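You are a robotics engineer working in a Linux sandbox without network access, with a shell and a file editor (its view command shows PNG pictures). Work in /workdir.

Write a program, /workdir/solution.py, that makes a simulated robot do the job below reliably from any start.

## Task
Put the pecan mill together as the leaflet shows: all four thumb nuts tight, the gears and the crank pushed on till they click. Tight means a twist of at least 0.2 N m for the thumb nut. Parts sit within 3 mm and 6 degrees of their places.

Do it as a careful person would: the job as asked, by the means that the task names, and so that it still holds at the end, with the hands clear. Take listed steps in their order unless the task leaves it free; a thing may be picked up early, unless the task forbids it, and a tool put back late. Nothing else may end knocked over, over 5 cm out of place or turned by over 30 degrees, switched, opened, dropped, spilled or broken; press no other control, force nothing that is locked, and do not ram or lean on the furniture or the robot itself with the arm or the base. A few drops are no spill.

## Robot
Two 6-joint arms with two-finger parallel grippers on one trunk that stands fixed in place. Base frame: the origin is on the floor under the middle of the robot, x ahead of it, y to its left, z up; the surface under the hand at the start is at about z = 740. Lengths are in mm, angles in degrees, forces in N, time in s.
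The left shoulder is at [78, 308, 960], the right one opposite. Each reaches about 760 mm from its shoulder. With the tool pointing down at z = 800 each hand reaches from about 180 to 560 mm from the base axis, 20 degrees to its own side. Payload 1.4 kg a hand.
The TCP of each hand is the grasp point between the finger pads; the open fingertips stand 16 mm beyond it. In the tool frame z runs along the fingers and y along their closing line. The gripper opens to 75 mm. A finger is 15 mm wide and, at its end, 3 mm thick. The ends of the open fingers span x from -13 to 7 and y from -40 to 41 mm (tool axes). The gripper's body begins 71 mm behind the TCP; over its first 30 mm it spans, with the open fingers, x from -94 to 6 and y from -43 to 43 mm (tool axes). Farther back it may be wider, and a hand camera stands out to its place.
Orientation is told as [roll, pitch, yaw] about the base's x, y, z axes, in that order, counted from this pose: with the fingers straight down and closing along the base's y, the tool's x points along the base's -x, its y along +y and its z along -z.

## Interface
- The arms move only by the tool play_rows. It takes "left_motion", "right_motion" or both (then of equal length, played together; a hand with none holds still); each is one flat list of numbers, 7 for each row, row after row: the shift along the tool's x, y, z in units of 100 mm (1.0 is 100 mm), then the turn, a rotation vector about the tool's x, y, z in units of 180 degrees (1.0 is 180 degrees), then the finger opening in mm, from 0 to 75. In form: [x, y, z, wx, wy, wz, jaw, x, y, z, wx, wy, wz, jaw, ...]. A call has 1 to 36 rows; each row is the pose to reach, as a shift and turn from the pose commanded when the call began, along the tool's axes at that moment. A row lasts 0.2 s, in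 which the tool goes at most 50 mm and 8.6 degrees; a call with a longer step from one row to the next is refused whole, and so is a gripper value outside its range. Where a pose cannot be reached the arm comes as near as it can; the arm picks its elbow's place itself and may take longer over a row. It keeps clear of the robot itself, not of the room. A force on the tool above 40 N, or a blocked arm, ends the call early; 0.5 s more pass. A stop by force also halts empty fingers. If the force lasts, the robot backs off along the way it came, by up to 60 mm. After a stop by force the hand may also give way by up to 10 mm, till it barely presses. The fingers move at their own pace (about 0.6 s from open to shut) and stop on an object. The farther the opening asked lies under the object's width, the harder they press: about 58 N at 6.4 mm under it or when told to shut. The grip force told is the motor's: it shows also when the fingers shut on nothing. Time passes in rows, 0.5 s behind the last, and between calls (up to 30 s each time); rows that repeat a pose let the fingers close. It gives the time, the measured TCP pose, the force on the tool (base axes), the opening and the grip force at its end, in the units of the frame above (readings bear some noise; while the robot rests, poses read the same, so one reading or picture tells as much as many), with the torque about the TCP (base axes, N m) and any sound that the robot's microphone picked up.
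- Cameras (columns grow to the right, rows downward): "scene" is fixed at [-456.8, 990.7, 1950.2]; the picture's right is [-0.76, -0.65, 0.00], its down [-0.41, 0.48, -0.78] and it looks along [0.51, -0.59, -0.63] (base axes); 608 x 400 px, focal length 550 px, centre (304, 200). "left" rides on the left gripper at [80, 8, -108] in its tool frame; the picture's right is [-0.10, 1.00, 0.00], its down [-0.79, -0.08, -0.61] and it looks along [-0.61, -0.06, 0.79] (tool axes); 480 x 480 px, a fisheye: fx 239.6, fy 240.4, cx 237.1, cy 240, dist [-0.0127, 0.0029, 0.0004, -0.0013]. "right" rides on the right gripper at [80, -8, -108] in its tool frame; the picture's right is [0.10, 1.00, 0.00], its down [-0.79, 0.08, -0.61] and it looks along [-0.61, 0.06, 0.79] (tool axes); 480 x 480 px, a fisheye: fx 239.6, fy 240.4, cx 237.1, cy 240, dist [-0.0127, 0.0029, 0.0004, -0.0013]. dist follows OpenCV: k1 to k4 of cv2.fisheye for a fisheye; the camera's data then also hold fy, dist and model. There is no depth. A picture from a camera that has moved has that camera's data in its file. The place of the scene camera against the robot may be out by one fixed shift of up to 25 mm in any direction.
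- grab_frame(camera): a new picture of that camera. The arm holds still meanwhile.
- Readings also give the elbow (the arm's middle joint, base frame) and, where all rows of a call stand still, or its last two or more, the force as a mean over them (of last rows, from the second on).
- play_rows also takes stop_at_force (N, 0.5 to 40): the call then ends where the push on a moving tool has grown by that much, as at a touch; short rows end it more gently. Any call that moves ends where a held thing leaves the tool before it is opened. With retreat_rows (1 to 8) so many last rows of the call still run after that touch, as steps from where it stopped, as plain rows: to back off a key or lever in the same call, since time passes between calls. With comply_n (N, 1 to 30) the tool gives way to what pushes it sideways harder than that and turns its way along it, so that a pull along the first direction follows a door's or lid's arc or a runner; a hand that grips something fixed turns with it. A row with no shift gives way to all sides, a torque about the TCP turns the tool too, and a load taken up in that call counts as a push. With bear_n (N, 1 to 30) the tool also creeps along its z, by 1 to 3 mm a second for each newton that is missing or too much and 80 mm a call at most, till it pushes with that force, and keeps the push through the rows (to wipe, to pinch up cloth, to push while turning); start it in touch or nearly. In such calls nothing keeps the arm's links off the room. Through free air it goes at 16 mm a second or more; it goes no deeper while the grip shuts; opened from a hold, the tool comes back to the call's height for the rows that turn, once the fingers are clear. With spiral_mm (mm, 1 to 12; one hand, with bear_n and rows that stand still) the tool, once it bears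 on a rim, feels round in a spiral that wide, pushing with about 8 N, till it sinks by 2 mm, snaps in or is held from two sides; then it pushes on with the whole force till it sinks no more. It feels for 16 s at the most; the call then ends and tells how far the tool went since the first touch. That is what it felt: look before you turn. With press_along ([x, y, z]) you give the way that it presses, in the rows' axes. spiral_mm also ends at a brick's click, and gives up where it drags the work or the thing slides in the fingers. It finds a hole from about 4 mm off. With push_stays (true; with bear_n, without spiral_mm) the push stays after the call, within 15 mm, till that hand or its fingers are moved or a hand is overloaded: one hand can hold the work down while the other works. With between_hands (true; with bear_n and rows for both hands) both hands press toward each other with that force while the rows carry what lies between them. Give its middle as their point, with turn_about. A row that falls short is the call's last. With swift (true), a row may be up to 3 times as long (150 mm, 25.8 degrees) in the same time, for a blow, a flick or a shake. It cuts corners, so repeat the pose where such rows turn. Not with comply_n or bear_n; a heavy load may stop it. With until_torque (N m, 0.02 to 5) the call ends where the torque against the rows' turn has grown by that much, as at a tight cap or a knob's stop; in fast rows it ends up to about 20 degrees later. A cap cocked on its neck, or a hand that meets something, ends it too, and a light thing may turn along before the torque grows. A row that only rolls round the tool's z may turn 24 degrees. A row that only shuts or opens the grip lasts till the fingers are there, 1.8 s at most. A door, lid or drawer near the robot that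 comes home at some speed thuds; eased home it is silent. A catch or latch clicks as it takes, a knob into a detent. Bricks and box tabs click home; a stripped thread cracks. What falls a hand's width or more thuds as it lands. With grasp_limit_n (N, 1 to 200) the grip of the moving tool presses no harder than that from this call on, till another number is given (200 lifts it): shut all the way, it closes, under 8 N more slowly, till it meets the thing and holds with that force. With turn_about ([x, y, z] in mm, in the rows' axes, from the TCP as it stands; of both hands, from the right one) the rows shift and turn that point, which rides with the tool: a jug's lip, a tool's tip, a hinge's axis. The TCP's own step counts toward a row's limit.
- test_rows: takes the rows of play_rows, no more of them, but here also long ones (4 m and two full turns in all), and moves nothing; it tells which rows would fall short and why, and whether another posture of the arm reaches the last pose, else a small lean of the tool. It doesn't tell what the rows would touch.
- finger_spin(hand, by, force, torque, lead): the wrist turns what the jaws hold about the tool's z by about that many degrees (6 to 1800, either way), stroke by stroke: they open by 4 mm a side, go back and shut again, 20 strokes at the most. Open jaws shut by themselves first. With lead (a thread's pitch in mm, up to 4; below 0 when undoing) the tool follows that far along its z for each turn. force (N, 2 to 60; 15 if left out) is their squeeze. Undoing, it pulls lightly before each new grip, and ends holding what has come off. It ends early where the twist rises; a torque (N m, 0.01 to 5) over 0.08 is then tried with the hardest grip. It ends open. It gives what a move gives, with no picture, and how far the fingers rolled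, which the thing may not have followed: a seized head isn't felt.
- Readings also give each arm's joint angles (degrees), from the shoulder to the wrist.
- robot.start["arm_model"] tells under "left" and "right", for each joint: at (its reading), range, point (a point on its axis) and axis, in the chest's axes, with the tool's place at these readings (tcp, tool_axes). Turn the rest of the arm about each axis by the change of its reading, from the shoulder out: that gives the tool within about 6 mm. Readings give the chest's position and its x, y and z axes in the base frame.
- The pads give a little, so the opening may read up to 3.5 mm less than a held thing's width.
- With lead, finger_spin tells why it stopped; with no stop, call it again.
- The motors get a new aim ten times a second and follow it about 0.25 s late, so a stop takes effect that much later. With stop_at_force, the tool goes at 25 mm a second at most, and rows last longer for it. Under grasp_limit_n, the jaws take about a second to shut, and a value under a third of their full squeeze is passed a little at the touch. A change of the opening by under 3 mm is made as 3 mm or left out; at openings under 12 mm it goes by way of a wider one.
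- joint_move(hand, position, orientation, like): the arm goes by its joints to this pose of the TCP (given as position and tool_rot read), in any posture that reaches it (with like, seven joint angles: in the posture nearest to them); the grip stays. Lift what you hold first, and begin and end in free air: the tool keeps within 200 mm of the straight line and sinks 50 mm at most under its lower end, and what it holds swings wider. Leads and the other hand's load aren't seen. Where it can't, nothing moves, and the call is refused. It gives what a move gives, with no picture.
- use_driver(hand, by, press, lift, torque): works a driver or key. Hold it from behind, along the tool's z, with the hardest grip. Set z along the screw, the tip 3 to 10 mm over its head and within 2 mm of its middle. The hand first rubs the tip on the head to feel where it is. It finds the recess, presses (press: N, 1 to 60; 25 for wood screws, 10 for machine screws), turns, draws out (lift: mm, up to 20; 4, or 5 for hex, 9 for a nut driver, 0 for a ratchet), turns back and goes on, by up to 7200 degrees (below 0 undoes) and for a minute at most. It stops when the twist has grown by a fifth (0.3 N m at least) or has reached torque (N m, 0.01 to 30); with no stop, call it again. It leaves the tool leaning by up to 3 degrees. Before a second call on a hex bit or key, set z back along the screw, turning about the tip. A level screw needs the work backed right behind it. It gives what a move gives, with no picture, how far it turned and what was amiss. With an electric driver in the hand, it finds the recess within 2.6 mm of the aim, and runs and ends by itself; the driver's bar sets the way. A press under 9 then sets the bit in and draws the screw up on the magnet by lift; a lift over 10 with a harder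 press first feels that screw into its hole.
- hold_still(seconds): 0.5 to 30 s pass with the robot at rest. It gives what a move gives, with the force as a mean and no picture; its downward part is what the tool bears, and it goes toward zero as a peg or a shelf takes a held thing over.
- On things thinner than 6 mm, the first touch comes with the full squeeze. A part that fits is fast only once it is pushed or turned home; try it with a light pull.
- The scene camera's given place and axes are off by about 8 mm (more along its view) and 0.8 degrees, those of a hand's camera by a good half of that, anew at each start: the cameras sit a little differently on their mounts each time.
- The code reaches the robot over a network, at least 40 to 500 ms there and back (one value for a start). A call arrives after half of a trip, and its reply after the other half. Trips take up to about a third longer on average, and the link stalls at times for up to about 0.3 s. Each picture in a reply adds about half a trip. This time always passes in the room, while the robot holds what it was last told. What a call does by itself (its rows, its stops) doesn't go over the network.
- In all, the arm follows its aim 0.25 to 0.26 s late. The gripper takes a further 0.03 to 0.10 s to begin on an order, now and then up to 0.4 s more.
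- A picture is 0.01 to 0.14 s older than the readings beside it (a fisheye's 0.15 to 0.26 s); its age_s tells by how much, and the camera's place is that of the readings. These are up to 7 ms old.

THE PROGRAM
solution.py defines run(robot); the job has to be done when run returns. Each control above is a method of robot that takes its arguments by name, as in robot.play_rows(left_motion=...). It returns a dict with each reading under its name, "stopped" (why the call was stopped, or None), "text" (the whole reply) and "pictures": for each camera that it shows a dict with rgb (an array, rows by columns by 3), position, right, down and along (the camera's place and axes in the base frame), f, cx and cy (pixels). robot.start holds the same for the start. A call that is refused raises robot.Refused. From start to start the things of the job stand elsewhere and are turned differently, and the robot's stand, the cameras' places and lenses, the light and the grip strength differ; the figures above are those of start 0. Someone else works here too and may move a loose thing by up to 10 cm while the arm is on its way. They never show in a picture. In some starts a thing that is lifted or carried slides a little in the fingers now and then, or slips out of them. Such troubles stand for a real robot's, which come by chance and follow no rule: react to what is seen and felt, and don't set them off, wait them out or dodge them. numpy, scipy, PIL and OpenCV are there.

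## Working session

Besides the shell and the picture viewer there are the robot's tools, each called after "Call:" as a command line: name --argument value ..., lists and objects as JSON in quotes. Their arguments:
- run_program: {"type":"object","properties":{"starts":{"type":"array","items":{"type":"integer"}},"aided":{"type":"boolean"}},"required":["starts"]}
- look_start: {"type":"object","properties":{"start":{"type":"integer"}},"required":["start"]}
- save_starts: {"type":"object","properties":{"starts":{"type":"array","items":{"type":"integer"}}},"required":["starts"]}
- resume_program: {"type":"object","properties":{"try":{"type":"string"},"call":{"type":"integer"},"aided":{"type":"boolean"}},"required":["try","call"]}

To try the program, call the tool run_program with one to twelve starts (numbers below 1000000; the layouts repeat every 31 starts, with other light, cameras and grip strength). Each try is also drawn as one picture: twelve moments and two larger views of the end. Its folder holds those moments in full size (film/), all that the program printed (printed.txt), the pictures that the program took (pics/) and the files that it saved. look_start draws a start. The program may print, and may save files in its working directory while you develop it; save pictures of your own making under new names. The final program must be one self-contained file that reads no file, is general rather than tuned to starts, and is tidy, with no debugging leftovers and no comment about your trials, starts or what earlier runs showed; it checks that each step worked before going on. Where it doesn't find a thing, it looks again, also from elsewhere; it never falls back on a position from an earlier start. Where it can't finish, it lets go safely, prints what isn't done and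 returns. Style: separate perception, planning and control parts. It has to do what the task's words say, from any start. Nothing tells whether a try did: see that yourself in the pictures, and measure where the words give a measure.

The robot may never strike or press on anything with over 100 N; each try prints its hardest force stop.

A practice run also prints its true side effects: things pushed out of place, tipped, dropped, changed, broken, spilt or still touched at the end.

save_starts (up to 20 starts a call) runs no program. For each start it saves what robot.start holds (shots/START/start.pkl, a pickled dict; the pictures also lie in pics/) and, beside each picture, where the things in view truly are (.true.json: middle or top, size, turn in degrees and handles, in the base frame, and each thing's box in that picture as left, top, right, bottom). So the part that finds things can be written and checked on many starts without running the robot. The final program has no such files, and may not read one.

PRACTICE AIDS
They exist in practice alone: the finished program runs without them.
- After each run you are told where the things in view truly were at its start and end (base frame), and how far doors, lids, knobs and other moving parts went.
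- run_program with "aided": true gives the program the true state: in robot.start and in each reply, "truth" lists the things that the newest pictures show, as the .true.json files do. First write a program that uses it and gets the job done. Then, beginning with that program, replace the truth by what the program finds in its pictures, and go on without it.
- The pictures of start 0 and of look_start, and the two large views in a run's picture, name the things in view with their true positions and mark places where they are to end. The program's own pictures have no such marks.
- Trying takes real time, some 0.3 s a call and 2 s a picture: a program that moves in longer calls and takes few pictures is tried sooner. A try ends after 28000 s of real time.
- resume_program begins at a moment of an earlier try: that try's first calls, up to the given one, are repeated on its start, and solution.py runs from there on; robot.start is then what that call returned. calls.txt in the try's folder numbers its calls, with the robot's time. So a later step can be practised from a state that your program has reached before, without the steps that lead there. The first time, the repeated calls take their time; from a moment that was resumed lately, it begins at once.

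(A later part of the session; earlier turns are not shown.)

```bash
cd /workdir; cat src/50_planning.py src/52_transfer.py
```

```text
# ---------------------------------------------------------------- planning: clearances, grips and routes

ROBOT = Shape([Piece(p.corners) for p in [box((-90, 171), (-455, 455), (810, 910)), box((-80, 85), (-90, 90), (890, 1700))]
               + [barrel(80, (890, 1040), arm_base(side)[:2]) for side in SIGNS]])  # with the distance that it keeps from itself
BARRED = 1e4  # the cost of a step that is not clear


class Balls:
    """Balls as an obstacle."""

    def __init__(self, balls):
        self.balls = balls
        self.corners = np.vstack([balls[:, :3] - balls[:, 3:], balls[:, :3] + balls[:, 3:]])

    def depth(self, points):
        return (cdist(points, self.balls[:, :3]) - self.balls[:, 3]).min(axis=1)


def arm_balls(side, joints):
    """Balls along the forearm and the wrist."""
    shares = np.array([[0, 1, 0, 0], [0, 0.75, 0.25, 0], [0, 0.5, 0.5, 0], [0, 0.25, 0.75, 0], [0, 0, 1, 0], [0, 0, 0.5, 0.5]])
    centres = shares @ chain(side, joints)[0]
    return np.concatenate([centres, np.full(centres.shape[:-1] + (1,), 52.0)], axis=-1)


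def arm_body(side, joints, tool, balls, margin=20.0):
    """An arm with its hand's balls as an obstacle to the other arm. The robot keeps a margin round the bulky parts."""
    balls = np.vstack([carried(tool, balls), arm_balls(side, joints)])
    balls[:, 3] += margin * (balls[:, 3] > 12.5)
    return Balls(balls), np.eye(4)


def clearance(balls, obstacles, enough=30.0, floor=TABLE):
    """For each set of balls its least distance from the bench top and the obstacles (shapes with their places)."""
    least = np.minimum(enough, (balls[..., 2] - balls[..., 3]).min(axis=-1) - floor)
    low, high = (balls[..., :3] - balls[..., 3:]).min(axis=1) - enough, (balls[..., :3] + balls[..., 3:]).max(axis=1) + enough
    for shape, place in obstacles:
        corners = apply(place, shape.corners)
        sets = np.flatnonzero((least > -3) & np.all((low < corners.max(0)) & (high > corners.min(0)), axis=1))
        if len(sets):
            local, radii = apply(inv(place), balls[sets, :, :3]), balls[sets, :, 3]
            room = np.maximum(shape.corners.min(0) - local, local - shape.corners.max(0)).max(axis=-1) - radii
            near = room < least[sets, None]
            room[near] = np.maximum(room[near], shape.depth(local[near]) - radii[near])
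            least[sets] = np.minimum(least[sets], room.min(axis=-1))
    return least


def strain(arm, ways, jaw, obstacles, least=1.0):
    """How awkward each way (a row of tool poses) is for an arm: infinite where it cannot be gone."""
    joints = arm.joints(ways)
    room = leeway(joints).min(axis=-1) - np.where(np.ptp(joints, axis=-2).max(axis=-1) > 70, 99, 0)
    free = np.where(room > 1.5 + least, 30.0, -99.0)
    for k in range(ways.shape[1]):
        left = np.flatnonzero(free > least)
        for some in np.array_split(left, len(left) // 200 + 1) if len(left) else ():
            balls = np.concatenate([carried(ways[some, k], hand_balls(jaw)), arm_balls(arm.side, joints[some, k])], axis=1)
            free[some] = np.minimum(free[some], clearance(balls, obstacles))
    return np.where(free > least, 8 / np.maximum(room, 1) + 4 / np.maximum(free - least + 1.5, 1), np.inf)


def shifted(tools, steps):
    """Each tool pose moved by each of the steps (base axes)."""
    return np.array([shift(*step) for step in steps]) @ tools[:, None]


def backed(tools, distances):
    """Each tool pose drawn back along its fingers by each of the distances."""
    return tools[:, None] @ np.array([shift(z=-d) for d in distances])


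def joint_line(a, b):
    """Joint positions, two degrees apart, from one to another."""
    return np.linspace(a, b, int(abs(np.subtract(b, a)).max() / 2) + 2)


def route(arm, start, goal, balls, obstacles, bumps, chance):
    """Joint waypoints to a goal that keep a hand's balls clear, and by how much their room falls short of ample.

    Bumps are joint positions at which the arm has been stopped. The waypoints are None if no way is found.
    """
    def room(joints):
        free = clearance(np.concatenate([carried(arm.tool(joints), balls), arm_balls(arm.side, joints)], axis=1), obstacles)
        return np.min([free] + [2 * abs(joints - bump).max(axis=1) - 6 for bump in bumps], axis=0)

    @lru_cache(maxsize=None)
    def rate(a, b):
        steps = joint_line(a, b)
        needs = np.min([end + 1.5 * abs(steps - joints).max(axis=1) - 2 for end, joints in zip(ends, (start, goal))], axis=0)
        free = room(steps)
        lack = np.maximum(np.minimum(needs, 25) - free, 0)
        return np.sum(lack ** 2) / 4 + BARRED * np.sum(free < np.minimum(needs, 4)), lack.max()

    def cost(way, limit=np.inf):
        total = np.linalg.norm(np.diff(way, axis=0), axis=1).sum() + 10 * len(way)
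        for leg in sorted(zip(way, way[1:]), key=lambda leg: np.linalg.norm(np.subtract(*leg))):
            total += rate(*leg)[0] if total < limit else 0
        return total

    def exits(end):
        tool = arm.tool(end)
        steps = [70 * Z, 150 * Z, 220 * Z, -70 * tool[:3, 2], 150 * Z - 70 * unit((tool[:3, 3] - arm_base(arm.side)) * (1, 1, 0))]
        legs = [[end - lift * np.eye(6)[1]] for lift in (8, 18, 32)]
        legs += [arm.joints(shifted(tool[None], [step / 2, step])[0]) for step in steps]
        return [[end]] + [[end, *leg] for leg in legs if leeway(np.array(leg)).min() > min(2, leeway(end))]

    def detour(way):
        k = chance.integers(1, len(way))
        joints = np.add(way[k - 1], chance.random() * np.subtract(way[k], way[k - 1]))
        joints += chance.normal((0, -0.7, 0, 0, 0, 0)) * chance.choice((5, 14))
        return [*way[:k], np.clip(joints, LIMITS[:, 0] + 3, LIMITS[:, 1] - 3), *way[k + chance.integers(1 + (k + 1 < len(way))):]]

    ends, best = room(np.array([start, goal])), (np.inf, None)
    ways = [out + in_[::-1] for out in exits(start) for in_ in exits(goal)]
    for count in range(len(ways) + 200):
        if count >= len(ways) and best[0] < cost(best[1], 0) + (30 if count < len(ways) + 50 else BARRED):
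            break
        way = [tuple(joints) for joints in (ways[count] if count < len(ways) else detour(best[1]))]
        best = min(best, (cost(way, best[0]), way), key=lambda option: option[0])
    return np.array(best[1][1:]) if best[0] < BARRED else None, max(rate(*leg)[1] for leg in zip(best[1], best[1][1:]))


SURVEY = np.array([[-28, 11, 99, 71, 90, -28], [-21, 40, 57, 71, 89, 59], [14, 38, 60, 67, 91, -76],
                   [42, 32, 68, 68, 91, -28], [26, 39, 58, 68, 89, 66], [21, 7, 103, 70, 90, 21]], float)
PARK = np.array([-45, 0, 105, 70, 90, -15], float)
OVERHEAD = 955.0


def lookouts(arm, target, distances, lowest=OVERHEAD):
    """Joint positions at which a hand's camera sees a spot clear of the fingers."""
    sight = np.array([-0.31, 0, 0.95])
    tools = np.array([pose(target, turn(Z, yaw) @ turn(Y, 180 + pitch) @ turn(X, roll)) @ shift(*-far * sight - arm.mount[:3, 3])
                      for yaw in range(0, 360, 20) for pitch in (-50, -35, -20, -5, 10) for roll in (-30, -15, 0, 15, 30)
                      for far in distances])
    joints = arm.joints(tools)
    balls = np.concatenate([carried(tools, hand_balls(75)), arm_balls(arm.side, joints)], axis=1)
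    return joints[(leeway(joints) > 6) & ((balls[..., 2] - balls[..., 3]).min(axis=1) > lowest - 18)]


def spread_out(choices, taken, count):
    """So many of the choices, each as unlike the taken ones as can be."""
    taken = list(taken)
    for _ in range(count if len(choices) else 0):
        taken.append(choices[np.linalg.norm(choices[:, None] - np.array(taken), axis=2).min(axis=1).argmax()])
        yield taken[-1]
# ---------------------------------------------------------------- planning: taking parts to their seats

Pick = namedtuple("Pick", "cost arm grip part place jaw")  # place: the part's, turned as the grip wants it
Put = namedtuple("Put", "cost hold place taker")  # taker: the other hand's pick, or None if the part is laid down
NO_PUT = Put(np.inf, None, None, None)
PICK_SLACK, SEAT_SLACK = 14, 5  # by how much the fingers open beyond a part's width
BRACE_JAW = 18


def before(seat, mill):
    """The robot and the mill, as it is when a seat's turn comes."""
    earlier = LEAFLET[:LEAFLET.index(seat)] if seat in LEAFLET else []
    return [(ROBOT, np.eye(4)), (FRAME, mill)] + [(other.kind.shape, mill @ other.place) for other in earlier]


def grip_strains(arm, grips, places, ways, slack, obstacles, wanted=True, least=1.0):
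    """For each grip on a part and each place of the part, the strain of the way that goes with them."""
    strains = np.full((len(grips), len(places)), np.inf)
    tools, widths, _ = map(np.array, zip(*grips))
    for width in set(widths):
        some = np.flatnonzero((widths == width) & wanted)
        poses = (places @ tools[some, None]).reshape(-1, 4, 4)
        found = np.full(len(poses), np.inf)
        reached = np.flatnonzero(leeway(arm.joints(poses)) > 0) if len(some) else []
        if len(reached):
            found[reached] = strain(arm, ways(poses[reached]), min(OPEN, width + slack), obstacles, least)
        strains[some] = found.reshape(len(some), len(places))
    return strains


def bench_strains(arm, grips, places, obstacles, wanted=True, least=1.0, slack=PICK_SLACK):
    def ways(tools):
        return np.concatenate([backed(tools, (0, 15, 35, 55)), shifted(tools, [40 * Z])], axis=1)

    return grip_strains(arm, grips, places, ways, slack, obstacles, wanted, least)


def braces(arm, mill, other, poses):
    """The poses at which a hand can hold the seated hopper, their strains, and their room from the other arm at some poses."""
    places = mill @ HOPPER_SEAT.place @ HOPPER.turns
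    strains = bench_strains(arm, HOPPER.grips, places, before(HOPPER_SEAT, mill))
    tools = (places @ np.array([grip.tool for grip in HOPPER.grips])[:, None])[np.isfinite(strains)]
    a, b = [np.concatenate([carried(at, hand_balls(BRACE_JAW)[-26::2]), arm_balls(one.side, one.joints(at))], axis=1)
            for one, at in ((arm, tools), (other, poses))]
    room = cdist(a.reshape(-1, 4)[:, :3], b.reshape(-1, 4)[:, :3]) - a.reshape(-1, 4)[:, 3:] - b.reshape(-1, 4)[:, 3]
    return tools, strains[np.isfinite(strains)], room.reshape(a.shape[:2] + b.shape[:2]).min(axis=(1, 3))


def plan_braces(arm, mill, other, pose_, aim):
    """Poses, in the mill's axes, at which a hand can steady the mill; first those far from the other arm and its aim."""
    tools, strains, room = braces(arm, mill, other, np.array([pose_, aim]))
    return [inv(mill) @ tools[k] for k in np.argsort(strains - np.fmin(room, 120).sum(axis=1) / 50) if room[k, 0] > 15]


def seat_strains(arm, grips, seat, mill, obstacles, wanted=True, least=1.0):
    steps = np.vstack([np.outer((0, 0.15, 0.3, 0.65), seat.lead * seat.out), seat.hover]) @ mill[:3, :3].T

    def ways(tools):
        return np.concatenate([shifted(tools, steps), backed(tools, (20, 50))], axis=1)

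    strains = grip_strains(arm, grips, mill @ seat.stops, ways, SEAT_SLACK, obstacles, wanted, least)
    if seat in PRESS_SEATS:
        tools = (mill @ seat.stops @ np.array([grip.tool for grip in grips])[:, None])[np.isfinite(strains)]
        room = braces(Arm(-arm.side, arm.mount), mill, arm, tools)[2].max(axis=0, initial=0)
        strains[np.isfinite(strains)] += np.maximum(75 - room, 0) / 25
    return strains


def grip_costs(kind):
    return np.array([grip.cost for grip in kind.grips])


def seat_costs(arms, seat, mill, obstacles):
    """For each arm and each grip, what it takes to bring a part into its seat."""
    return np.array([seat_strains(arm, seat.kind.grips, seat, mill, obstacles, seat.serving).min(axis=1)
                     for arm in arms]) + grip_costs(seat.kind)


def picks(arms, part, obstacles, onward=None):
    """The ways to pick a part up, the best first, given what each arm's grips cost from there on."""
    kind, found = part.kind, []
    places = part.place @ kind.turns
    tools = places @ np.array([grip.tool for grip in kind.grips])[:, None]
    shunned = sum(4 * (np.add(*gap(tool, tools)) < 22) for tool in part.missed)
    for arm, costs in zip(arms, [grip_costs(kind)] * len(arms) if onward is None else onward):
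        strains = bench_strains(arm, kind.grips, places, obstacles, np.isfinite(costs)) + costs[:, None] + shunned
        found += [Pick(row.min(), arm, grip, part, places[row.argmin()], min(OPEN, grip.width + PICK_SLACK))
                  for grip, row in zip(kind.grips, strains) if row.min() < np.inf]
    return sorted(found, key=lambda pick: pick.cost)


def skewed_picks(arms, part, obstacles):
    """Picks for a part that no hand can meet squarely: the fingers come askew and turn it as they shut."""
    kind, found = part.kind, []
    around = obstacles + [(kind.shape, part.place)]
    for angle in range(12, kind.skew_limit + 1, 12):
        skews = np.array([shift(z=8) @ spin(axis, angle) @ shift(z=-8) for axis in circle(1, 0, 12)[:-1, [0, 2, 1]]])
        for grip in kind.grips:
            places = (part.place @ kind.turns[:, None] @ grip.tool @ skews @ inv(grip.tool)).reshape(-1, 4, 4)
            for arm in arms:
                row = bench_strains(arm, [grip], places, around, slack=PICK_SLACK + 0.6 * angle)[0] + grip.cost + angle / 8
                if row.min() < np.inf:
                    found.append(Pick(row.min(), arm, grip, part, places[row.argmin()], min(OPEN, grip.width + PICK_SLACK + 0.6 * angle)))
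        if len(found) > 3:
            break
    return sorted(found, key=lambda pick: pick.cost)


def any_picks(arms, part, obstacles):
    return some_of(picks(arms, part, obstacles) or skewed_picks(arms, part, obstacles))


def some_of(holds, count=24):
    """The best holds and an even choice of the others."""
    return holds[:count // 3] + holds[count // 3::len(holds) // (count - count // 3) + 1]


def resting_places(kind, room, near):
    """Free places for a part to lie in, spot by spot, from a point outward."""
    rests = [rest for rest in kind.rests if apply(rest.place, kind.shape.corners)[:, 2].min() < 10]
    turned = np.array([spin(Z, yaw) @ rest.place for rest in rests for yaw in np.arange(0, max(rest.period, 1), 20)])
    outlines = carried(turned, kind.balls[::3])[..., :2]
    spots, rooms = CELLS[::3, ::3].reshape(-1, 2), room[::3, ::3].ravel()
    order = np.argsort(np.linalg.norm(spots - near, axis=1) - 2 * np.minimum(rooms, kind.shape.radius + 35))
    spots = spots[order[rooms[order] > 20]]
    while len(spots):
        spot, free = spots[0], room[cell_of(outlines + spots[0])].min(axis=1) > 16
        spots = spots[np.linalg.norm(spots - spot, axis=1) > 45 * free.any()]
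        if free.any():
            yield shift(*spot, TABLE) @ turned[free]


def plan_rest(arms, kind, holds, onward, room, near, obstacles, least=1.0):
    """The best of some holds and a place to lay the part down in, from where there are many ways to take it on."""
    best = NO_PUT
    for count, places in enumerate(resting_places(kind, room, near)):
        alike = (places[:, None] @ kind.turns).reshape(-1, 4, 4)
        there = np.full((len(holds), len(alike)), np.inf)
        for arm in arms:
            own = [k for k, hold in enumerate(holds) if hold.arm is arm]
            if own:
                there[own] = bench_strains(arm, [holds[k].grip for k in own], alike, obstacles, least=least)
        there += np.array([hold.cost for hold in holds])[:, None]
        reached = np.isfinite(there).any(axis=0).reshape(len(places), -1).any(axis=1).repeat(len(kind.turns))
        if reached.any():
            on = np.vstack([bench_strains(arm, kind.grips, alike[reached], obstacles, np.isfinite(costs)) + costs[:, None]
                            for arm, costs in zip(arms, onward)]).reshape(len(arms) * len(kind.grips), -1, len(kind.turns))
            costs = there[:, reached] - 0.5 * np.logaddexp.reduce(-2 * on, axis=(0, 2)).repeat(len(kind.turns))
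            k, place = np.unravel_index(costs.argmin(), costs.shape)
            if costs[k, place] < best.cost:
                best = Put(costs[k, place], holds[k], alike[reached][place], None)
        if best.cost < 3 + count or count > 24:
            break
    return best


def offering_poses(arm):
    """Poses of a hand that holds a part out to the other one, above the mill."""
    tools = np.array([pose((x, y * arm.side, 1070), turn(Z, -yaw * arm.side) @ turn(Y, pitch) @ turn(Z, roll))
                      for x in (360, 440) for y in (-40, 40) for yaw in (0, 30, 60, 90)
                      for pitch in (70, 95, 120, 145) for roll in range(0, 360, 20)])
    return tools[leeway(arm.joints(tools)) > 8]


def finger_sweep(tool, width, jaw):
    """A hand's balls as it holds a part at a pose, and as it comes or goes with its fingers open."""
    return np.array([carried(tool, hand_balls(width)), *carried(backed(tool[None], (0, 25, 55))[0], hand_balls(jaw))])


def plan_meeting(arms, kind, hold, onward, obstacles):
    """A place in the air where the other hand can take a held part with a grip that takes it on."""
    giver, taker = arms if hold.arm is arms[0] else arms[::-1]
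    costs = onward[arms.index(taker)]
    ways = [(costs[k], kind.grips[k], turn_) for k in some_of([k for k in np.argsort(costs) if costs[k] < np.inf])
            for turn_ in kind.turns[::len(kind.turns) // 12 or 1]]
    giving = np.vstack(finger_sweep(hold.grip.tool, hold.grip.width, min(OPEN, hold.grip.width + 8)))
    offers, options = offering_poses(giver), []
    for cost, grip, turn_ in ways:
        jaw = min(OPEN, grip.width + PICK_SLACK)
        room = clearance(finger_sweep(turn_ @ grip.tool, grip.width, jaw), [(Balls(giving), np.eye(4))], floor=-np.inf).min()
        if room > 5:
            places = offers @ inv(hold.grip.tool) @ turn_
            free = leeway(taker.joints(backed(places @ grip.tool, (0, 55)))).min(axis=1)
            options += [(cost + 12 / room + 20 / free[k], offers[k], grip, places[k], jaw) for k in np.argsort(-free)[:4] if free[k] > 6]
    for cost, offer, grip, place, jaw in sorted(options, key=lambda option: option[0])[:40]:
        body = arm_body(giver.side, giver.joints(offer), offer, hand_balls(OPEN)[-26:], 10)
        strains = (strain(giver, backed(offer[None], (0, 50)), OPEN, obstacles, 10)
                   + strain(taker, backed((place @ grip.tool)[None], (0, 25, 55)), jaw, obstacles + [body], 10))
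        if strains[0] < np.inf:
            place_ = offer @ inv(hold.grip.tool)
            return Put(hold.cost + cost + strains[0], hold, place_, Pick(cost, taker, grip, Part(kind, place_), place, jaw))
    return NO_PUT


def relay_costs(arms, part, onward, obstacles):
    """For each arm and some of a part's grips, what it takes to hand the part over to a grip that takes it on."""
    kind, costs = part.kind, np.full(np.shape(onward), np.inf)
    for side, arm in enumerate(arms):
        for k in some_of(list(np.argsort(grip_costs(kind))), 15):
            costs[side, k] = plan_meeting(arms, kind, Pick(0, arm, kind.grips[k], part, None, 0), onward, obstacles).cost
    return costs


def plan_regrasp(arms, bench, holds, onward, obstacles, least=1.0):
    """How to come from one of some holds to a grip that takes a part on: by way of the bench, or from hand to hand."""
    part = holds[0].part
    kind, near = part.kind, (part.place[:2, 3] + (380, 0)) / 2
    room = bench.room([part], kind is not BOX and BOX_SEAT not in bench.seated and footprint((LANE, bench.mill)))
    for relayed in (False, True):
        costs = relay_costs(arms, part, onward, obstacles) if relayed else onward
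        best = NO_PUT if kind in ROLLERS else plan_rest(arms, kind, holds, costs, room, near, obstacles, least)
        for hold in some_of(holds, 9):
            if best.cost > 9 + 9 * relayed:
                best = min(best, plan_meeting(arms, kind, hold, costs, obstacles), key=lambda put: put.cost)
        if best.hold:
            return best
    return plan_rest(arms, kind, holds, np.minimum(onward, 20 + grip_costs(kind)), room, near, obstacles, least)


def plan_fetch(arms, bench, seat):
    """The pick that starts a part on its way to a seat, straight if that can be; None if there is none."""
    parts = [part for part in bench.loose if part.kind is seat.kind]
    onward = seat_costs(arms, seat, bench.mill, bench.obstacles(*parts))
    for clutter in (bench.clutter, []) if onward.min() < np.inf else ():
        straight = [pick for part in parts for pick in picks(arms, part, bench.obstacles(part) + clutter, onward)[:1]]
        if straight:
            return min(straight, key=lambda pick: pick.cost)
        for part in parts:
            holds = any_picks(arms, part, bench.obstacles(part) + clutter)
            put = plan_regrasp(arms, bench, holds, onward, bench.obstacles(part) + clutter) if holds else NO_PUT
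            if put.hold:
                return put.hold
    return None


def find_blocker(arms, bench, seat):
    """A loose part without which the next one could be picked up and seated."""
    parts = [part for part in bench.loose if part.kind is seat.kind]
    spots = [part.place for part in parts] + [bench.mill @ shift(*seat.out * seat.lead) @ seat.place]
    for other in sorted(bench.loose, key=lambda other: min(gap(other.place, spot)[0] for spot in spots))[:len(parts) + 5]:
        if (seat_costs(arms, seat, bench.mill, bench.obstacles(other, *parts)).min() < np.inf
                and any(any_picks(arms, part, bench.obstacles(other, part)) for part in parts if part is not other)):
            return other
    return None


Rake = namedtuple("Rake", "cost arm tool step")
RAKE_HOVER = 10


def summit(shape, place):
    """A spot on the top of a lying thing: near its middle, and rather toward the middle of the bench."""
    offsets = np.mgrid[-60:61:2, -60:61:2, 0:1].reshape(3, -1).T
    spots = np.r_[apply(place, shape.centre)[:2], apply(place, shape.corners)[:, 2].max()] + offsets
    ratings = np.linalg.norm(offsets, axis=1) + 0.8 * np.linalg.norm(spots[:, :2] - (420, 0), axis=1)
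    return spots[np.argmin(ratings + 99 * (shape.depth(apply(inv(place), spots - 4 * Z)) > 0))]


def plan_rake(arms, bench, part):
    """A stroke of a shut hand that, pressing on a part's top, draws it to where it can be picked up; or None."""
    shape, obstacles = part.kind.shape, bench.obstacles(part)
    tools = np.array([pose(summit(shape, part.place), turn(Z, yaw)) @ shift(7, 0, 2) @ spin(Y, 90 + slope) @ spin(Z, roll) @ shift(z=-15.5)
                      for yaw in range(0, 360, 15) for slope in (22, 28, 36, 45, 55) for roll in range(0, 360, 90)])
    room, rakes = bench.room([part]), []
    for step in (length * turn(Z, angle) @ X for angle in range(0, 360, 30) for length in (45, 75)):
        lane = room[footprint((shape, part.place), (shape, shift(*step) @ part.place))].min()
        ways = shifted(tools, [0 * Z, step / 2, step, step + 30 * Z])
        ways = np.concatenate([backed(shift(z=RAKE_HOVER) @ tools, (55, 0)), ways], axis=1)
        for arm in arms:
            costs = strain(arm, ways, 0, obstacles) + tools[:, :3, 2] @ (2 * unit(step) - 3 * Z) + 12 / (lane + 4)
            rakes.append(Rake(costs.min(), arm, tools[costs.argmin()], step))
    rakes = [rake for rake in sorted(rakes, key=lambda rake: rake.cost) if rake.cost < np.inf]
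    for plan in (picks, any_picks):
        for rake in rakes[:12]:
            if plan(arms, Part(part.kind, shift(*0.7 * rake.step) @ part.place), obstacles):
                return rake
    return next(iter(rakes), None)


def best_stop(hold, seat, bench):
    """The place in its seat, in the mill's axes, that a part is brought to the most easily as it is held; or None."""
    if not seat.serves(hold.meant) or gap(hold.meant.tool, hold.grip.tool)[1] > 15 and seat in PRESS_SEATS:
        return None
    strains = seat_strains(hold.arm, [hold.grip], seat, bench.mill, bench.obstacles(), least=-1.0)[0]
    hanging = 1 - seat.stops[:, 2, 1] if seat.kind is CRANK else 0
    return seat.stops[np.argmin(strains + hanging)] if strains.min() < np.inf else None


Sweep = namedtuple("Sweep", "rating arm tools entry")  # the hand comes down from above one of the poses
SWEEP_STEP, SWEEP_JAW, SWEEP_HOVER = 7.5, 34, 30


def plan_sweep(arms, seat, mill, obstacles):
    """The hand and its poses, in the mill's axes, for the best clockwise stroke on a nut that has come down."""
    best = Sweep(-np.inf, None, None, 0)
    turns = np.array([spin(Z, -angle) for angle in np.arange(0, 450, SWEEP_STEP)])
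    for grip in [g for g in pinches((0, 0, 11), Y, 26, ((0, 0, 8.5),)) if g.tool[2, 2] < -0.7]:
        tools = seat.place @ turns @ grip.tool
        for arm in arms:
            strains, entries = [strain(arm, shifted(mill @ tools, np.outer(heights, Z)), SWEEP_JAW, obstacles, least)
                                for heights, least in (((0, 8), 2.0), ((18, SWEEP_HOVER), 0.0))]
            smooth, run = abs(np.diff(arm.joints(mill @ tools), axis=0, prepend=0)).max(axis=1) < 4 * SWEEP_STEP, 0
            for k in range(len(tools)):
                run = (run * smooth[k] + 1) * np.isfinite(strains[k])
                length = min(run, 12)
                first = k + 1 - (run + length) // 2
                chosen = slice(first, first + length)
                if length > 3 and entries[chosen].min() < np.inf:
                    rating = np.log(length - 2) - 0.9 * np.arccos(-grip.tool[2, 2]) - 0.1 * strains[chosen].mean()
                    if rating > best.rating:
                        best = Sweep(rating, arm, tools[chosen], entries[chosen].argmin())
    return best
```

```bash
cd /workdir; cat src/40_arms.py src/42_bench.py src/44_sights.py
```

```text
# ---------------------------------------------------------------- the arms: kinematics and calibration

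SIDES = {"left": 1, "right": -1}
OPEN = 75.0
LIMITS = np.array([[-148, 173], [-46, 118], [2, 175], [-88, 88], [2, 178], [-118, 118]], float)
UPPER_ARM, FOREARM, FOREARM_BEND, WRIST, TOOL_OUT, TOOL_ASIDE = 264.0, 252.24, np.radians(13.76), 74.0, 166.0, 44.0


def arm_base(side):
    return np.array([60.0, 300.0 * side, 960.0])


def chain(side, joints):
    """For joint angles: the places of shoulder, elbow, wrist bend and wrist centre, and the tool's pose."""
    swing_, shoulder, elbow, bend, wave, roll = np.moveaxis(np.radians(joints), -1, 0)[..., None]
    out = np.cos(swing_) * X - side * np.sin(swing_) * Y

    def lean(angle):
        return out * np.sin(angle) + Z * np.cos(angle)

    pitch = shoulder + elbow + bend
    links = np.cumsum([arm_base(side) + 20 * out, UPPER_ARM * lean(shoulder),
                       FOREARM * lean(shoulder + elbow - FOREARM_BEND), WRIST * lean(pitch)], axis=0)
    z = lean(pitch) * np.sin(wave) - side * np.cross(Z, out) * np.cos(wave)
    x = lean(pitch + np.pi / 2)
    x = x * np.cos(roll) - side * np.cross(z, x) * np.sin(roll)
    tool = np.zeros(x.shape[:-1] + (4, 4))
    tool[..., :3, :] = np.stack([x, np.cross(z, x), z, links[3] + TOOL_OUT * z + TOOL_ASIDE * x], axis=-1)
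    tool[..., 3, 3] = 1
    return np.moveaxis(links, 0, -2), tool


def solve(side, tool):
    """Joint angles for tool poses; not a number where the arm is too short."""
    x, z = tool[..., :3, 0], tool[..., :3, 2]
    wrist = tool[..., :3, 3] - TOOL_OUT * z - TOOL_ASIDE * x - arm_base(side)
    out = unit(wrist * (1, 1, 0))
    pitch = np.arctan2(np.sum(z * out, -1), z[..., 2]) % (2 * np.pi)
    wave = np.arccos(np.clip(-side * np.sum(z * np.cross(Z, out), -1), -1, 1))
    u, v = np.sum(wrist * out, -1) - 20 - WRIST * np.sin(pitch), wrist[..., 2] - WRIST * np.cos(pitch)
    cosine = (u * u + v * v - UPPER_ARM ** 2 - FOREARM ** 2) / (2 * UPPER_ARM * FOREARM)
    fold = np.arccos(np.where(abs(cosine) <= 1, cosine, np.nan))
    shoulder = np.arctan2(u, v) - np.arctan2(FOREARM * np.sin(fold), UPPER_ARM + FOREARM * np.cos(fold))
    elbow = fold + FOREARM_BEND
    x0 = out * np.cos(pitch)[..., None] - Z * np.sin(pitch)[..., None]
    roll = np.arctan2(np.sum(np.cross(x0, x) * z, -1), np.sum(x0 * x, -1))
    swing_ = np.arctan2(-side * out[..., 1], out[..., 0])
    return np.degrees(np.stack([swing_, shoulder, elbow, pitch - shoulder - elbow, wave, -side * roll], axis=-1))


def leeway(joints):
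    """Degrees left to the nearest joint limit or to the stretched elbow."""
    room = np.minimum(joints - LIMITS[:, 0], LIMITS[:, 1] - joints)
    room[..., 2] = np.minimum(room[..., 2], (joints[..., 2] - 18) / 2)
    return np.nan_to_num(room.min(axis=-1), nan=-99.0)


def jacobian(side, joints):
    """Shift (m) and turn (rad) of the tool, in base axes, for each radian of each joint."""
    tools = chain(side, joints + np.vstack([np.zeros(6), 0.01 * np.eye(6)]))[1]
    turns = Rotation.from_matrix(tools[1:, :3, :3] @ tools[0, :3, :3].T).as_rotvec()
    return np.c_[(tools[1:, :3, 3] - tools[0, :3, 3]) / 1000, turns].T / np.radians(0.01)


class Arm:
    """Where a hand truly is for given readings. Its errors: joint offsets, two sags and a step of the tool."""

    EXPECTED = np.r_[0, -0.3, -1.6, 0, 0, 0, 0.25, 1.4, np.zeros(6)]
    DOUBT = np.r_[1.5, 1.5, 1.5, 2.5, 2.5, 2.5, 0.15, 0.5, 1.0, 0.7, 1.0, 0.2, 0.2, 0.3]

    def __init__(self, side, mount):
        self.side, self.errors = side, self.EXPECTED.copy()
        self.told_mount = self.mount = mount

    @staticmethod
    def _offsets(joints, errors):
        angles = np.radians(np.cumsum(joints[..., 1:4], axis=-1))
        fore = np.sin(angles[..., 1] - FOREARM_BEND) + 0.5 * np.sin(angles[..., 2]) * np.sin(np.radians(joints[..., 4]))
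        offsets = np.zeros(joints.shape) + errors[:6]
        offsets[..., 1] += errors[6] * (1.5 * np.sin(angles[..., 0]) + fore)
        offsets[..., 2] += errors[7] * fore
        return offsets

    def tool(self, joints, errors=None):
        errors = self.errors if errors is None else errors
        return chain(self.side, joints + self._offsets(joints, errors))[1] @ step_pose(errors[8:])

    def joints(self, tool):
        true = solve(self.side, tool @ inv(step_pose(self.errors[8:])))
        return true - self._offsets(true - self._offsets(true, self.errors), self.errors)


def camera_doubt(place, millimetres, degrees):
    """The doubt about a thing's place, in its own axes, that comes from a doubt about the camera's."""
    carry = adjoint(inv(place))
    return carry @ spread(*[millimetres] * 3, *[degrees] * 3) @ carry.T


def bench_doubt(place, sideways, upward, yaw, tilt=0.3):
    """The doubt, in its own axes, about the place of a thing that lies on the bench."""
    carry = adjoint(pose(rotation=place[:3, :3].T))
    return carry @ spread(sideways, sideways, upward, tilt, tilt, yaw) @ carry.T


def fit_noise(fit):
    """The doubt that a fit leaves, in the thing's axes: a thing's size tells its distance only roughly."""
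    ray = inv(fit.place)[:3, 3]
    noise = inv(fit.info + 1e-4 * np.eye(6)) + camera_doubt(fit.place, 0.7, 0.2)
    noise[:3, :3] += np.outer(ray, ray) * (0.012 if fit.count > 300 else 0.04) ** 2
    return noise


def merge(place, doubt, measures):
    """The likeliest place for a guess and for measured places, each with its doubt; outliers count less."""
    steps = np.array([pose_step(inv(place) @ seen) for seen, _ in measures])
    weights, step = inv(np.array([noise for _, noise in measures])), np.zeros(6)
    for slack in (1e4, 100, 20, 10):
        counted = weights / (1 + np.einsum("ni,nij,nj->n", steps - step, weights, steps - step) / slack)[:, None, None]
        step = np.linalg.solve(inv(doubt) + counted.sum(axis=0), np.einsum("nij,nj->i", counted, steps))
    return place @ step_pose(step)


class Landmark:
    """A thing at rest on the bench. Sightings may still shift it and turn it about the upright."""

    def __init__(self, place, height_doubt=0.3):
        self.first, self.step, self.doubt = place, np.zeros(4), np.array([40, 40, height_doubt, 15])

    def moved(self, step):
        return pose(self.first[:3, 3] + step[:3], turn(Z, step[3]) @ self.first[:3, :3])

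    @property
    def place(self):
        return self.moved(self.step)


Sighting = namedtuple("Sighting", "arm joints landmark place weight")


class Calibration:
    """Fits both arms' errors and the landmarks' places to all sightings so far."""

    def __init__(self, arms):
        self.arms, self.sightings = list(arms), []
        self.doubts = {arm: spread(*Arm.DOUBT) for arm in arms}

    def add(self, view, landmark, fit):
        self.sightings.append(Sighting(view.arm, view.joints, landmark, fit.place, inv(fit_noise(fit))))

    def forget(self, landmark):
        self.sightings = [s for s in self.sightings if s.landmark is not landmark]

    @staticmethod
    def _cameras(arm, joints):
        """A camera's poses for the arm's errors as they are, and with each of them a little greater."""
        trials = arm.errors + 0.01 * np.eye(len(arm.errors) + 1)[:, 1:]
        return np.array([arm.tool(joints, errors) for errors in trials]) @ arm.mount

    def solve(self, rounds=2):
        marks = list(dict.fromkeys(s.landmark for s in self.sightings))
        size = len(Arm.DOUBT)
        firm = np.concatenate([Arm.DOUBT] * 2 + [mark.doubt for mark in marks]) ** -2.0
        for _ in range(rounds):
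            drift = np.concatenate([arm.errors - Arm.EXPECTED for arm in self.arms] + [mark.step for mark in marks])
            normal, pull = np.diag(firm), -firm * drift
            places = np.array([[mark.moved(mark.step + d) for d in 0.01 * np.eye(5)[:, 1:]] for mark in marks])
            for k, arm in enumerate(self.arms):
                seen = [s for s in self.sightings if s.arm is arm]
                if not seen:
                    continue
                which = np.array([marks.index(s.landmark) for s in seen])
                cameras = self._cameras(arm, np.array([s.joints for s in seen])) @ np.array([s.place for s in seen])
                there = inv(places[which]).swapaxes(0, 1)
                misses = pose_step(np.concatenate([there[0] @ cameras, there[1:] @ cameras[0]]))
                rates = ((misses[0] - misses[1:]) / 0.01).swapaxes(0, 1)
                for s, index, miss, rate in zip(seen, which, misses[0], rates):
                    columns = np.r_[k * size:(k + 1) * size, 2 * size + 4 * index + np.arange(4)]
                    weighed = rate @ s.weight / (1 + miss @ s.weight @ miss / 10)
                    normal[np.ix_(columns, columns)] += weighed @ rate.T
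                    pull[columns] += weighed @ miss
            doubt = inv(normal)
            step = doubt @ pull
            for k, arm in enumerate(self.arms):
                own = slice(k * size, (k + 1) * size)
                arm.errors, self.doubts[arm] = arm.errors + step[own], doubt[own, own]
            for mark, change in zip(marks, step[2 * size:].reshape(-1, 4)):
                mark.step = mark.step + change

    def doubt(self, view, place):
        """The doubt, in its own axes, about where a thing at a known place shows in a picture."""
        seen = inv(self._cameras(view.arm, view.joints)) @ place
        rates = pose_step(inv(seen[0]) @ seen[1:]) / 0.01
        return rates.T @ self.doubts[view.arm] @ rates + camera_doubt(seen[0], 0.8, 0.3)
# ---------------------------------------------------------------- perception: the mill and the parts on the bench

def fit_mount(view):
    """Finds how a camera sits on its hand, from a picture of the open fingers."""
    told = inv(view.arm.told_mount)
    doubt = camera_doubt(told, 6, 0.35)
    return max((fit_shape(view, view.fingers, told, doubt, (), (14, 10, 6, 3, 2, 2), shift(z=z) @ told) for z in (-10, 0, 10)),
               key=lambda fit: fit.score)


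def redness(view):
    red, green, _ = np.moveaxis(np.float32(view.rgb), 2, 0)
    return np.clip(((red - green) / (red + green + 12) - 0.25) * 10, -1, 1) * view.open_sight


def bench_grid(pitch, z=TABLE, low=(100, -720), high=(900, 720)):
    return np.stack(np.meshgrid(np.arange(low[0], high[0], pitch), np.arange(low[1], high[1], pitch), z, indexing="ij"), -1)


def spot_mill(views):
    """The spot on the bench above which all pictures show the most red, and how surely they do."""
    grid = bench_grid(12, TABLE + np.array([30, 70, 110]))
    votes = sum(view.sample(view.project(apply(inv(view.camera), grid)), redness(view)) for view in views)
    votes = cv2.GaussianBlur(votes.mean(axis=2) / len(views), (0, 0), 3)
    best = np.unravel_index(votes.argmax(), votes.shape)
    return grid[best][0] * (1, 1, 0) + TABLE * Z, votes[best]


def upright(place, z=TABLE):
    return flat_pose(*place[:2, 3], yaw_of(place), z)


def outline_mill(views, spot):
    """The frame's place at which its outline covers the red of the pictures best, but for a half turn."""
    evidence = [redness(view) for view in views]

    def judge(place):
        slid = [slide_onto(view, FRAME, inv(view.camera) @ place, red, 36) for view, red in zip(views, evidence)]
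        moved = np.median([(view.camera @ seen)[:3, 3] for view, (seen, _) in zip(views, slid)], axis=0)
        return sum(cover for _, cover in slid), flat_pose(*moved[:2], yaw_of(place), TABLE)

    place = pose(spot)
    for turns in (range(0, 180, 15), (-8, -4, 0, 4, 8)):
        place = max((judge(place @ spin(Z, a)) for a in turns), key=lambda found: found[0])[1]
    return place


def fit_mill(view, place, doubt, screens=(), search=True):
    """Fits the frame in one picture, near a place on the bench."""
    guess, screens = inv(view.camera) @ place, [view.hand, *screens]
    best = fit_shape(view, FRAME, guess, doubt, screens, (6, 4, 3, 2))
    for roll in (0, -4, 4) if search else ():
        if best.score < 0.55:
            start = slide_onto(view, FRAME, pose(rotation=turn(guess[:3, 3], roll)) @ guess, redness(view), 40)[0]
            best = max(best, fit_shape(view, FRAME, guess, doubt, screens, (12, 8, 5, 3, 2, 2), start), key=lambda f: f.score)
    return best


def find_mill(views, spot, calibration):
    """The frame as a landmark; its sightings calibrate the arms. None if the pictures do not show it."""
    rough, doubt = outline_mill(views, spot), spread(25, 25, 25, 5, 5, 6)
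    trials = [[fit_mill(view, rough @ spin(Z, a), doubt) for view in views] for a in (0, 180)]
    fits = max(trials, key=lambda fits: sum(fit.score ** 2 for fit in fits))
    good = [(view, fit) for view, fit in zip(views, fits) if fit.score > 0.4]
    if len(good) < 3:
        return None
    mill = Landmark(upright(good[0][0].camera @ good[0][1].place))
    for view, fit in good:
        calibration.add(view, mill, fit)
    calibration.solve(5)
    return mill
# ---------------------------------------------------------------- perception: taking stock, and close looks

def take_stock(views, wanted, bench, calibration, around=None):
    """Looks for so many parts of each kind, all over the bench or round a spot.

    Returns the finds, and the spots at which something nearly matched.
    """
    things = bench.things() + [(CHEST, np.eye(4))]
    window = () if around is None else (around[:2] - 220, around[:2] + 220)
    votes, found, doubtful = PaintVotes(views, [things[0], things[-1]], *window), [], []
    for kind, count in wanted.items():
        finds = find_parts(kind, count, votes, views, things, calibration)
        sure = [find for find in finds if find.score > 1]
        found, things = found + sure, things + [(kind.shape, find.place) for find in sure]
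        doubtful += [find.place[:3, 3] for find in finds if find.score <= 1]
    return found, doubtful


def settle(finds, calibration):
    """Calibrates the arms on found parts as well, and gives the places that follow."""
    marks = [Landmark(find.place, find.kind.lift) for find in finds]
    for mark, find in zip(marks, finds):
        for view, fit in find.sightings:
            if fit.score > 0.45:
                calibration.add(view, mark, fit)
    calibration.solve(3)
    return [mark.place for mark in marks]


def least_seen(views, bench, count, around=None):
    """The free spots within reach, or round a spot, that the pictures show the worst."""
    grid, things = bench_grid(CELL, TABLE + 10)[:, :, 0], bench.things() + [(CHEST, np.eye(4))]
    seen = 0.0
    for view in views:
        points = apply(inv(view.camera), grid)
        seen = seen + view.sample(view.project(points), np.uint8(sight_lines(view, things))) / np.linalg.norm(points, axis=-1) ** 4
    near = np.min([np.linalg.norm(CELLS - arm_base(side)[:2], axis=-1) for side in SIGNS], axis=0) < 750
    near &= around is None or np.linalg.norm(CELLS - around[:2], axis=-1) < 170
    taken = np.any([footprint(thing) for thing in things[:-1]], axis=0)
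    free = near & (distance_transform_edt(~bench.top) < 120 / CELL) & (distance_transform_edt(~taken) > 12 / CELL)
    seen = np.where(free & (bench.clutter[0][0].depth(grid.reshape(-1, 3) + 40 * Z).reshape(free.shape) > 0), seen, np.inf)
    for _ in range(count):
        spot = grid[np.unravel_index(seen.argmin(), seen.shape)]
        seen = np.where(np.linalg.norm(grid - spot, axis=-1) < 130, np.inf, seen)
        yield spot


def sight_part(view, kind, place, things, doubt):
    """Where a part is, near a place, by one picture from close by; and how well it matches: above 1 is a match."""
    screens = screens_for(view, near_things(things, place[:3, 3]))
    fit = search_shape(view, kind.shape, inv(view.camera) @ place, doubt, screens, 24)
    score = (fit.score + 0.3 * paint_match(view, kind.shape, fit.place, screens)) / kind.pass_mark
    note(view, f"{kind.name} {score:.2f} {fit.count}", (kind.shape, fit.place, screens))  #D
    return merge(place, doubt, [(view.camera @ fit.place, fit_noise(fit))]), score


def sight_held(view, kind, tool, doubt, usual):
    """The hand's pose in the axes of the part that it holds, its match, and whether the part has slid in the fingers.

    The doubt says how far the given pose may be out along the camera's line of sight, and in its lean.
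    """
    def doubts(across, along, lean):
        carry = adjoint(tool @ spin(Y, -36))
        return carry @ spread(across, 0.5, along, 1.5, lean, 1.5) @ carry.T

    guess, screens = inv(tool @ view.arm.mount), [view.hand]
    reaches, doubt = ((4, 3, 2), 0.25) if kind.small else ((10, 6, 3, 2), min(doubt, 1))
    best = kept = fit_shape(view, kind.shape, guess, doubts(2, 1.4 * doubt, 3 * doubt), screens, reaches)
    for angle in (0, 12, -12, 24, -24, 36, -36)[:1 if kind.small else 7] if kept.score < 0.85 * usual else ():
        turned = inv(view.arm.mount) @ spin(Y, angle) @ inv(tool)
        slid = search_shape(view, kind.shape, turned, doubts(6, 0.5, 1) if kind.small else doubts(6, 6, 6), screens, 20)
        step = pose_step(view.arm.mount @ kept.place @ inv(view.arm.mount @ slid.place))
        if abs(step[1]) < 3 and np.linalg.norm(step[[0, 2, 4]]) > 3:
            best = max(best, slid._replace(score=slid.score - 0.08 - abs(angle) / 600), key=lambda fit: fit.score)
    return inv(view.arm.mount @ best.place), best.score, best is not kept


def sight_grip(view, kind, grip, tool, fingers, things):
    """The pose of another hand, which stands at a tool pose, in the axes of the part that it holds; and its match."""
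    doubt = adjoint(grip) @ spread(5, 1, 5, 1.5, 5, 1.5) @ adjoint(grip).T
    seen, match = max((sight_part(view, kind, tool @ spin(Y, angle) @ inv(grip), things + [(fingers, tool)], doubt)
                       for angle in (0, 7, -7, 14, -14)), key=lambda sight: sight[1])
    return inv(seen) @ tool, match


FRAME_WITH_HOPPER = Shape(frame_pieces() + [piece.moved(shift(z=TOP)) for piece in hopper_pieces()], 4.0)


def sight_mill(view, bench, calibration, held=(), sideways=3.0, yaw=1.0):
    """Where the mill stands by one picture from close by, and how well it matches."""
    shape = FRAME_WITH_HOPPER if HOPPER_SEAT in bench.seated else FRAME
    screens = screens_for(view, near_things(bench.things(HOPPER_SEAT)[1:], bench.mill[:3, 3]) + list(held))
    guess, doubt = inv(view.camera) @ bench.mill, calibration.doubt(view, bench.mill) + bench_doubt(bench.mill, sideways, 0.5, yaw)
    fit = fit_shape(view, shape, guess, doubt, screens, (8, 5, 3, 2, 2))
    for angle in (0, -4 * yaw, 4 * yaw):
        if fit.score < 0.55:
            start = likely_shifts(view, shape, guess @ spin(Z, angle), screens, 36, 1)[0][0]
            fit = max(fit, fit_shape(view, shape, guess, 4 * doubt, screens, (10, 6, 3, 2, 2), start), key=lambda f: f.score)
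    note(view, f"mill {fit.score:.2f} {fit.count}", (shape, fit.place, screens), *[(s, inv(view.camera) @ p, [view.hand]) for s, p in held])  #D
    return view.camera @ fit.place, fit.score
```

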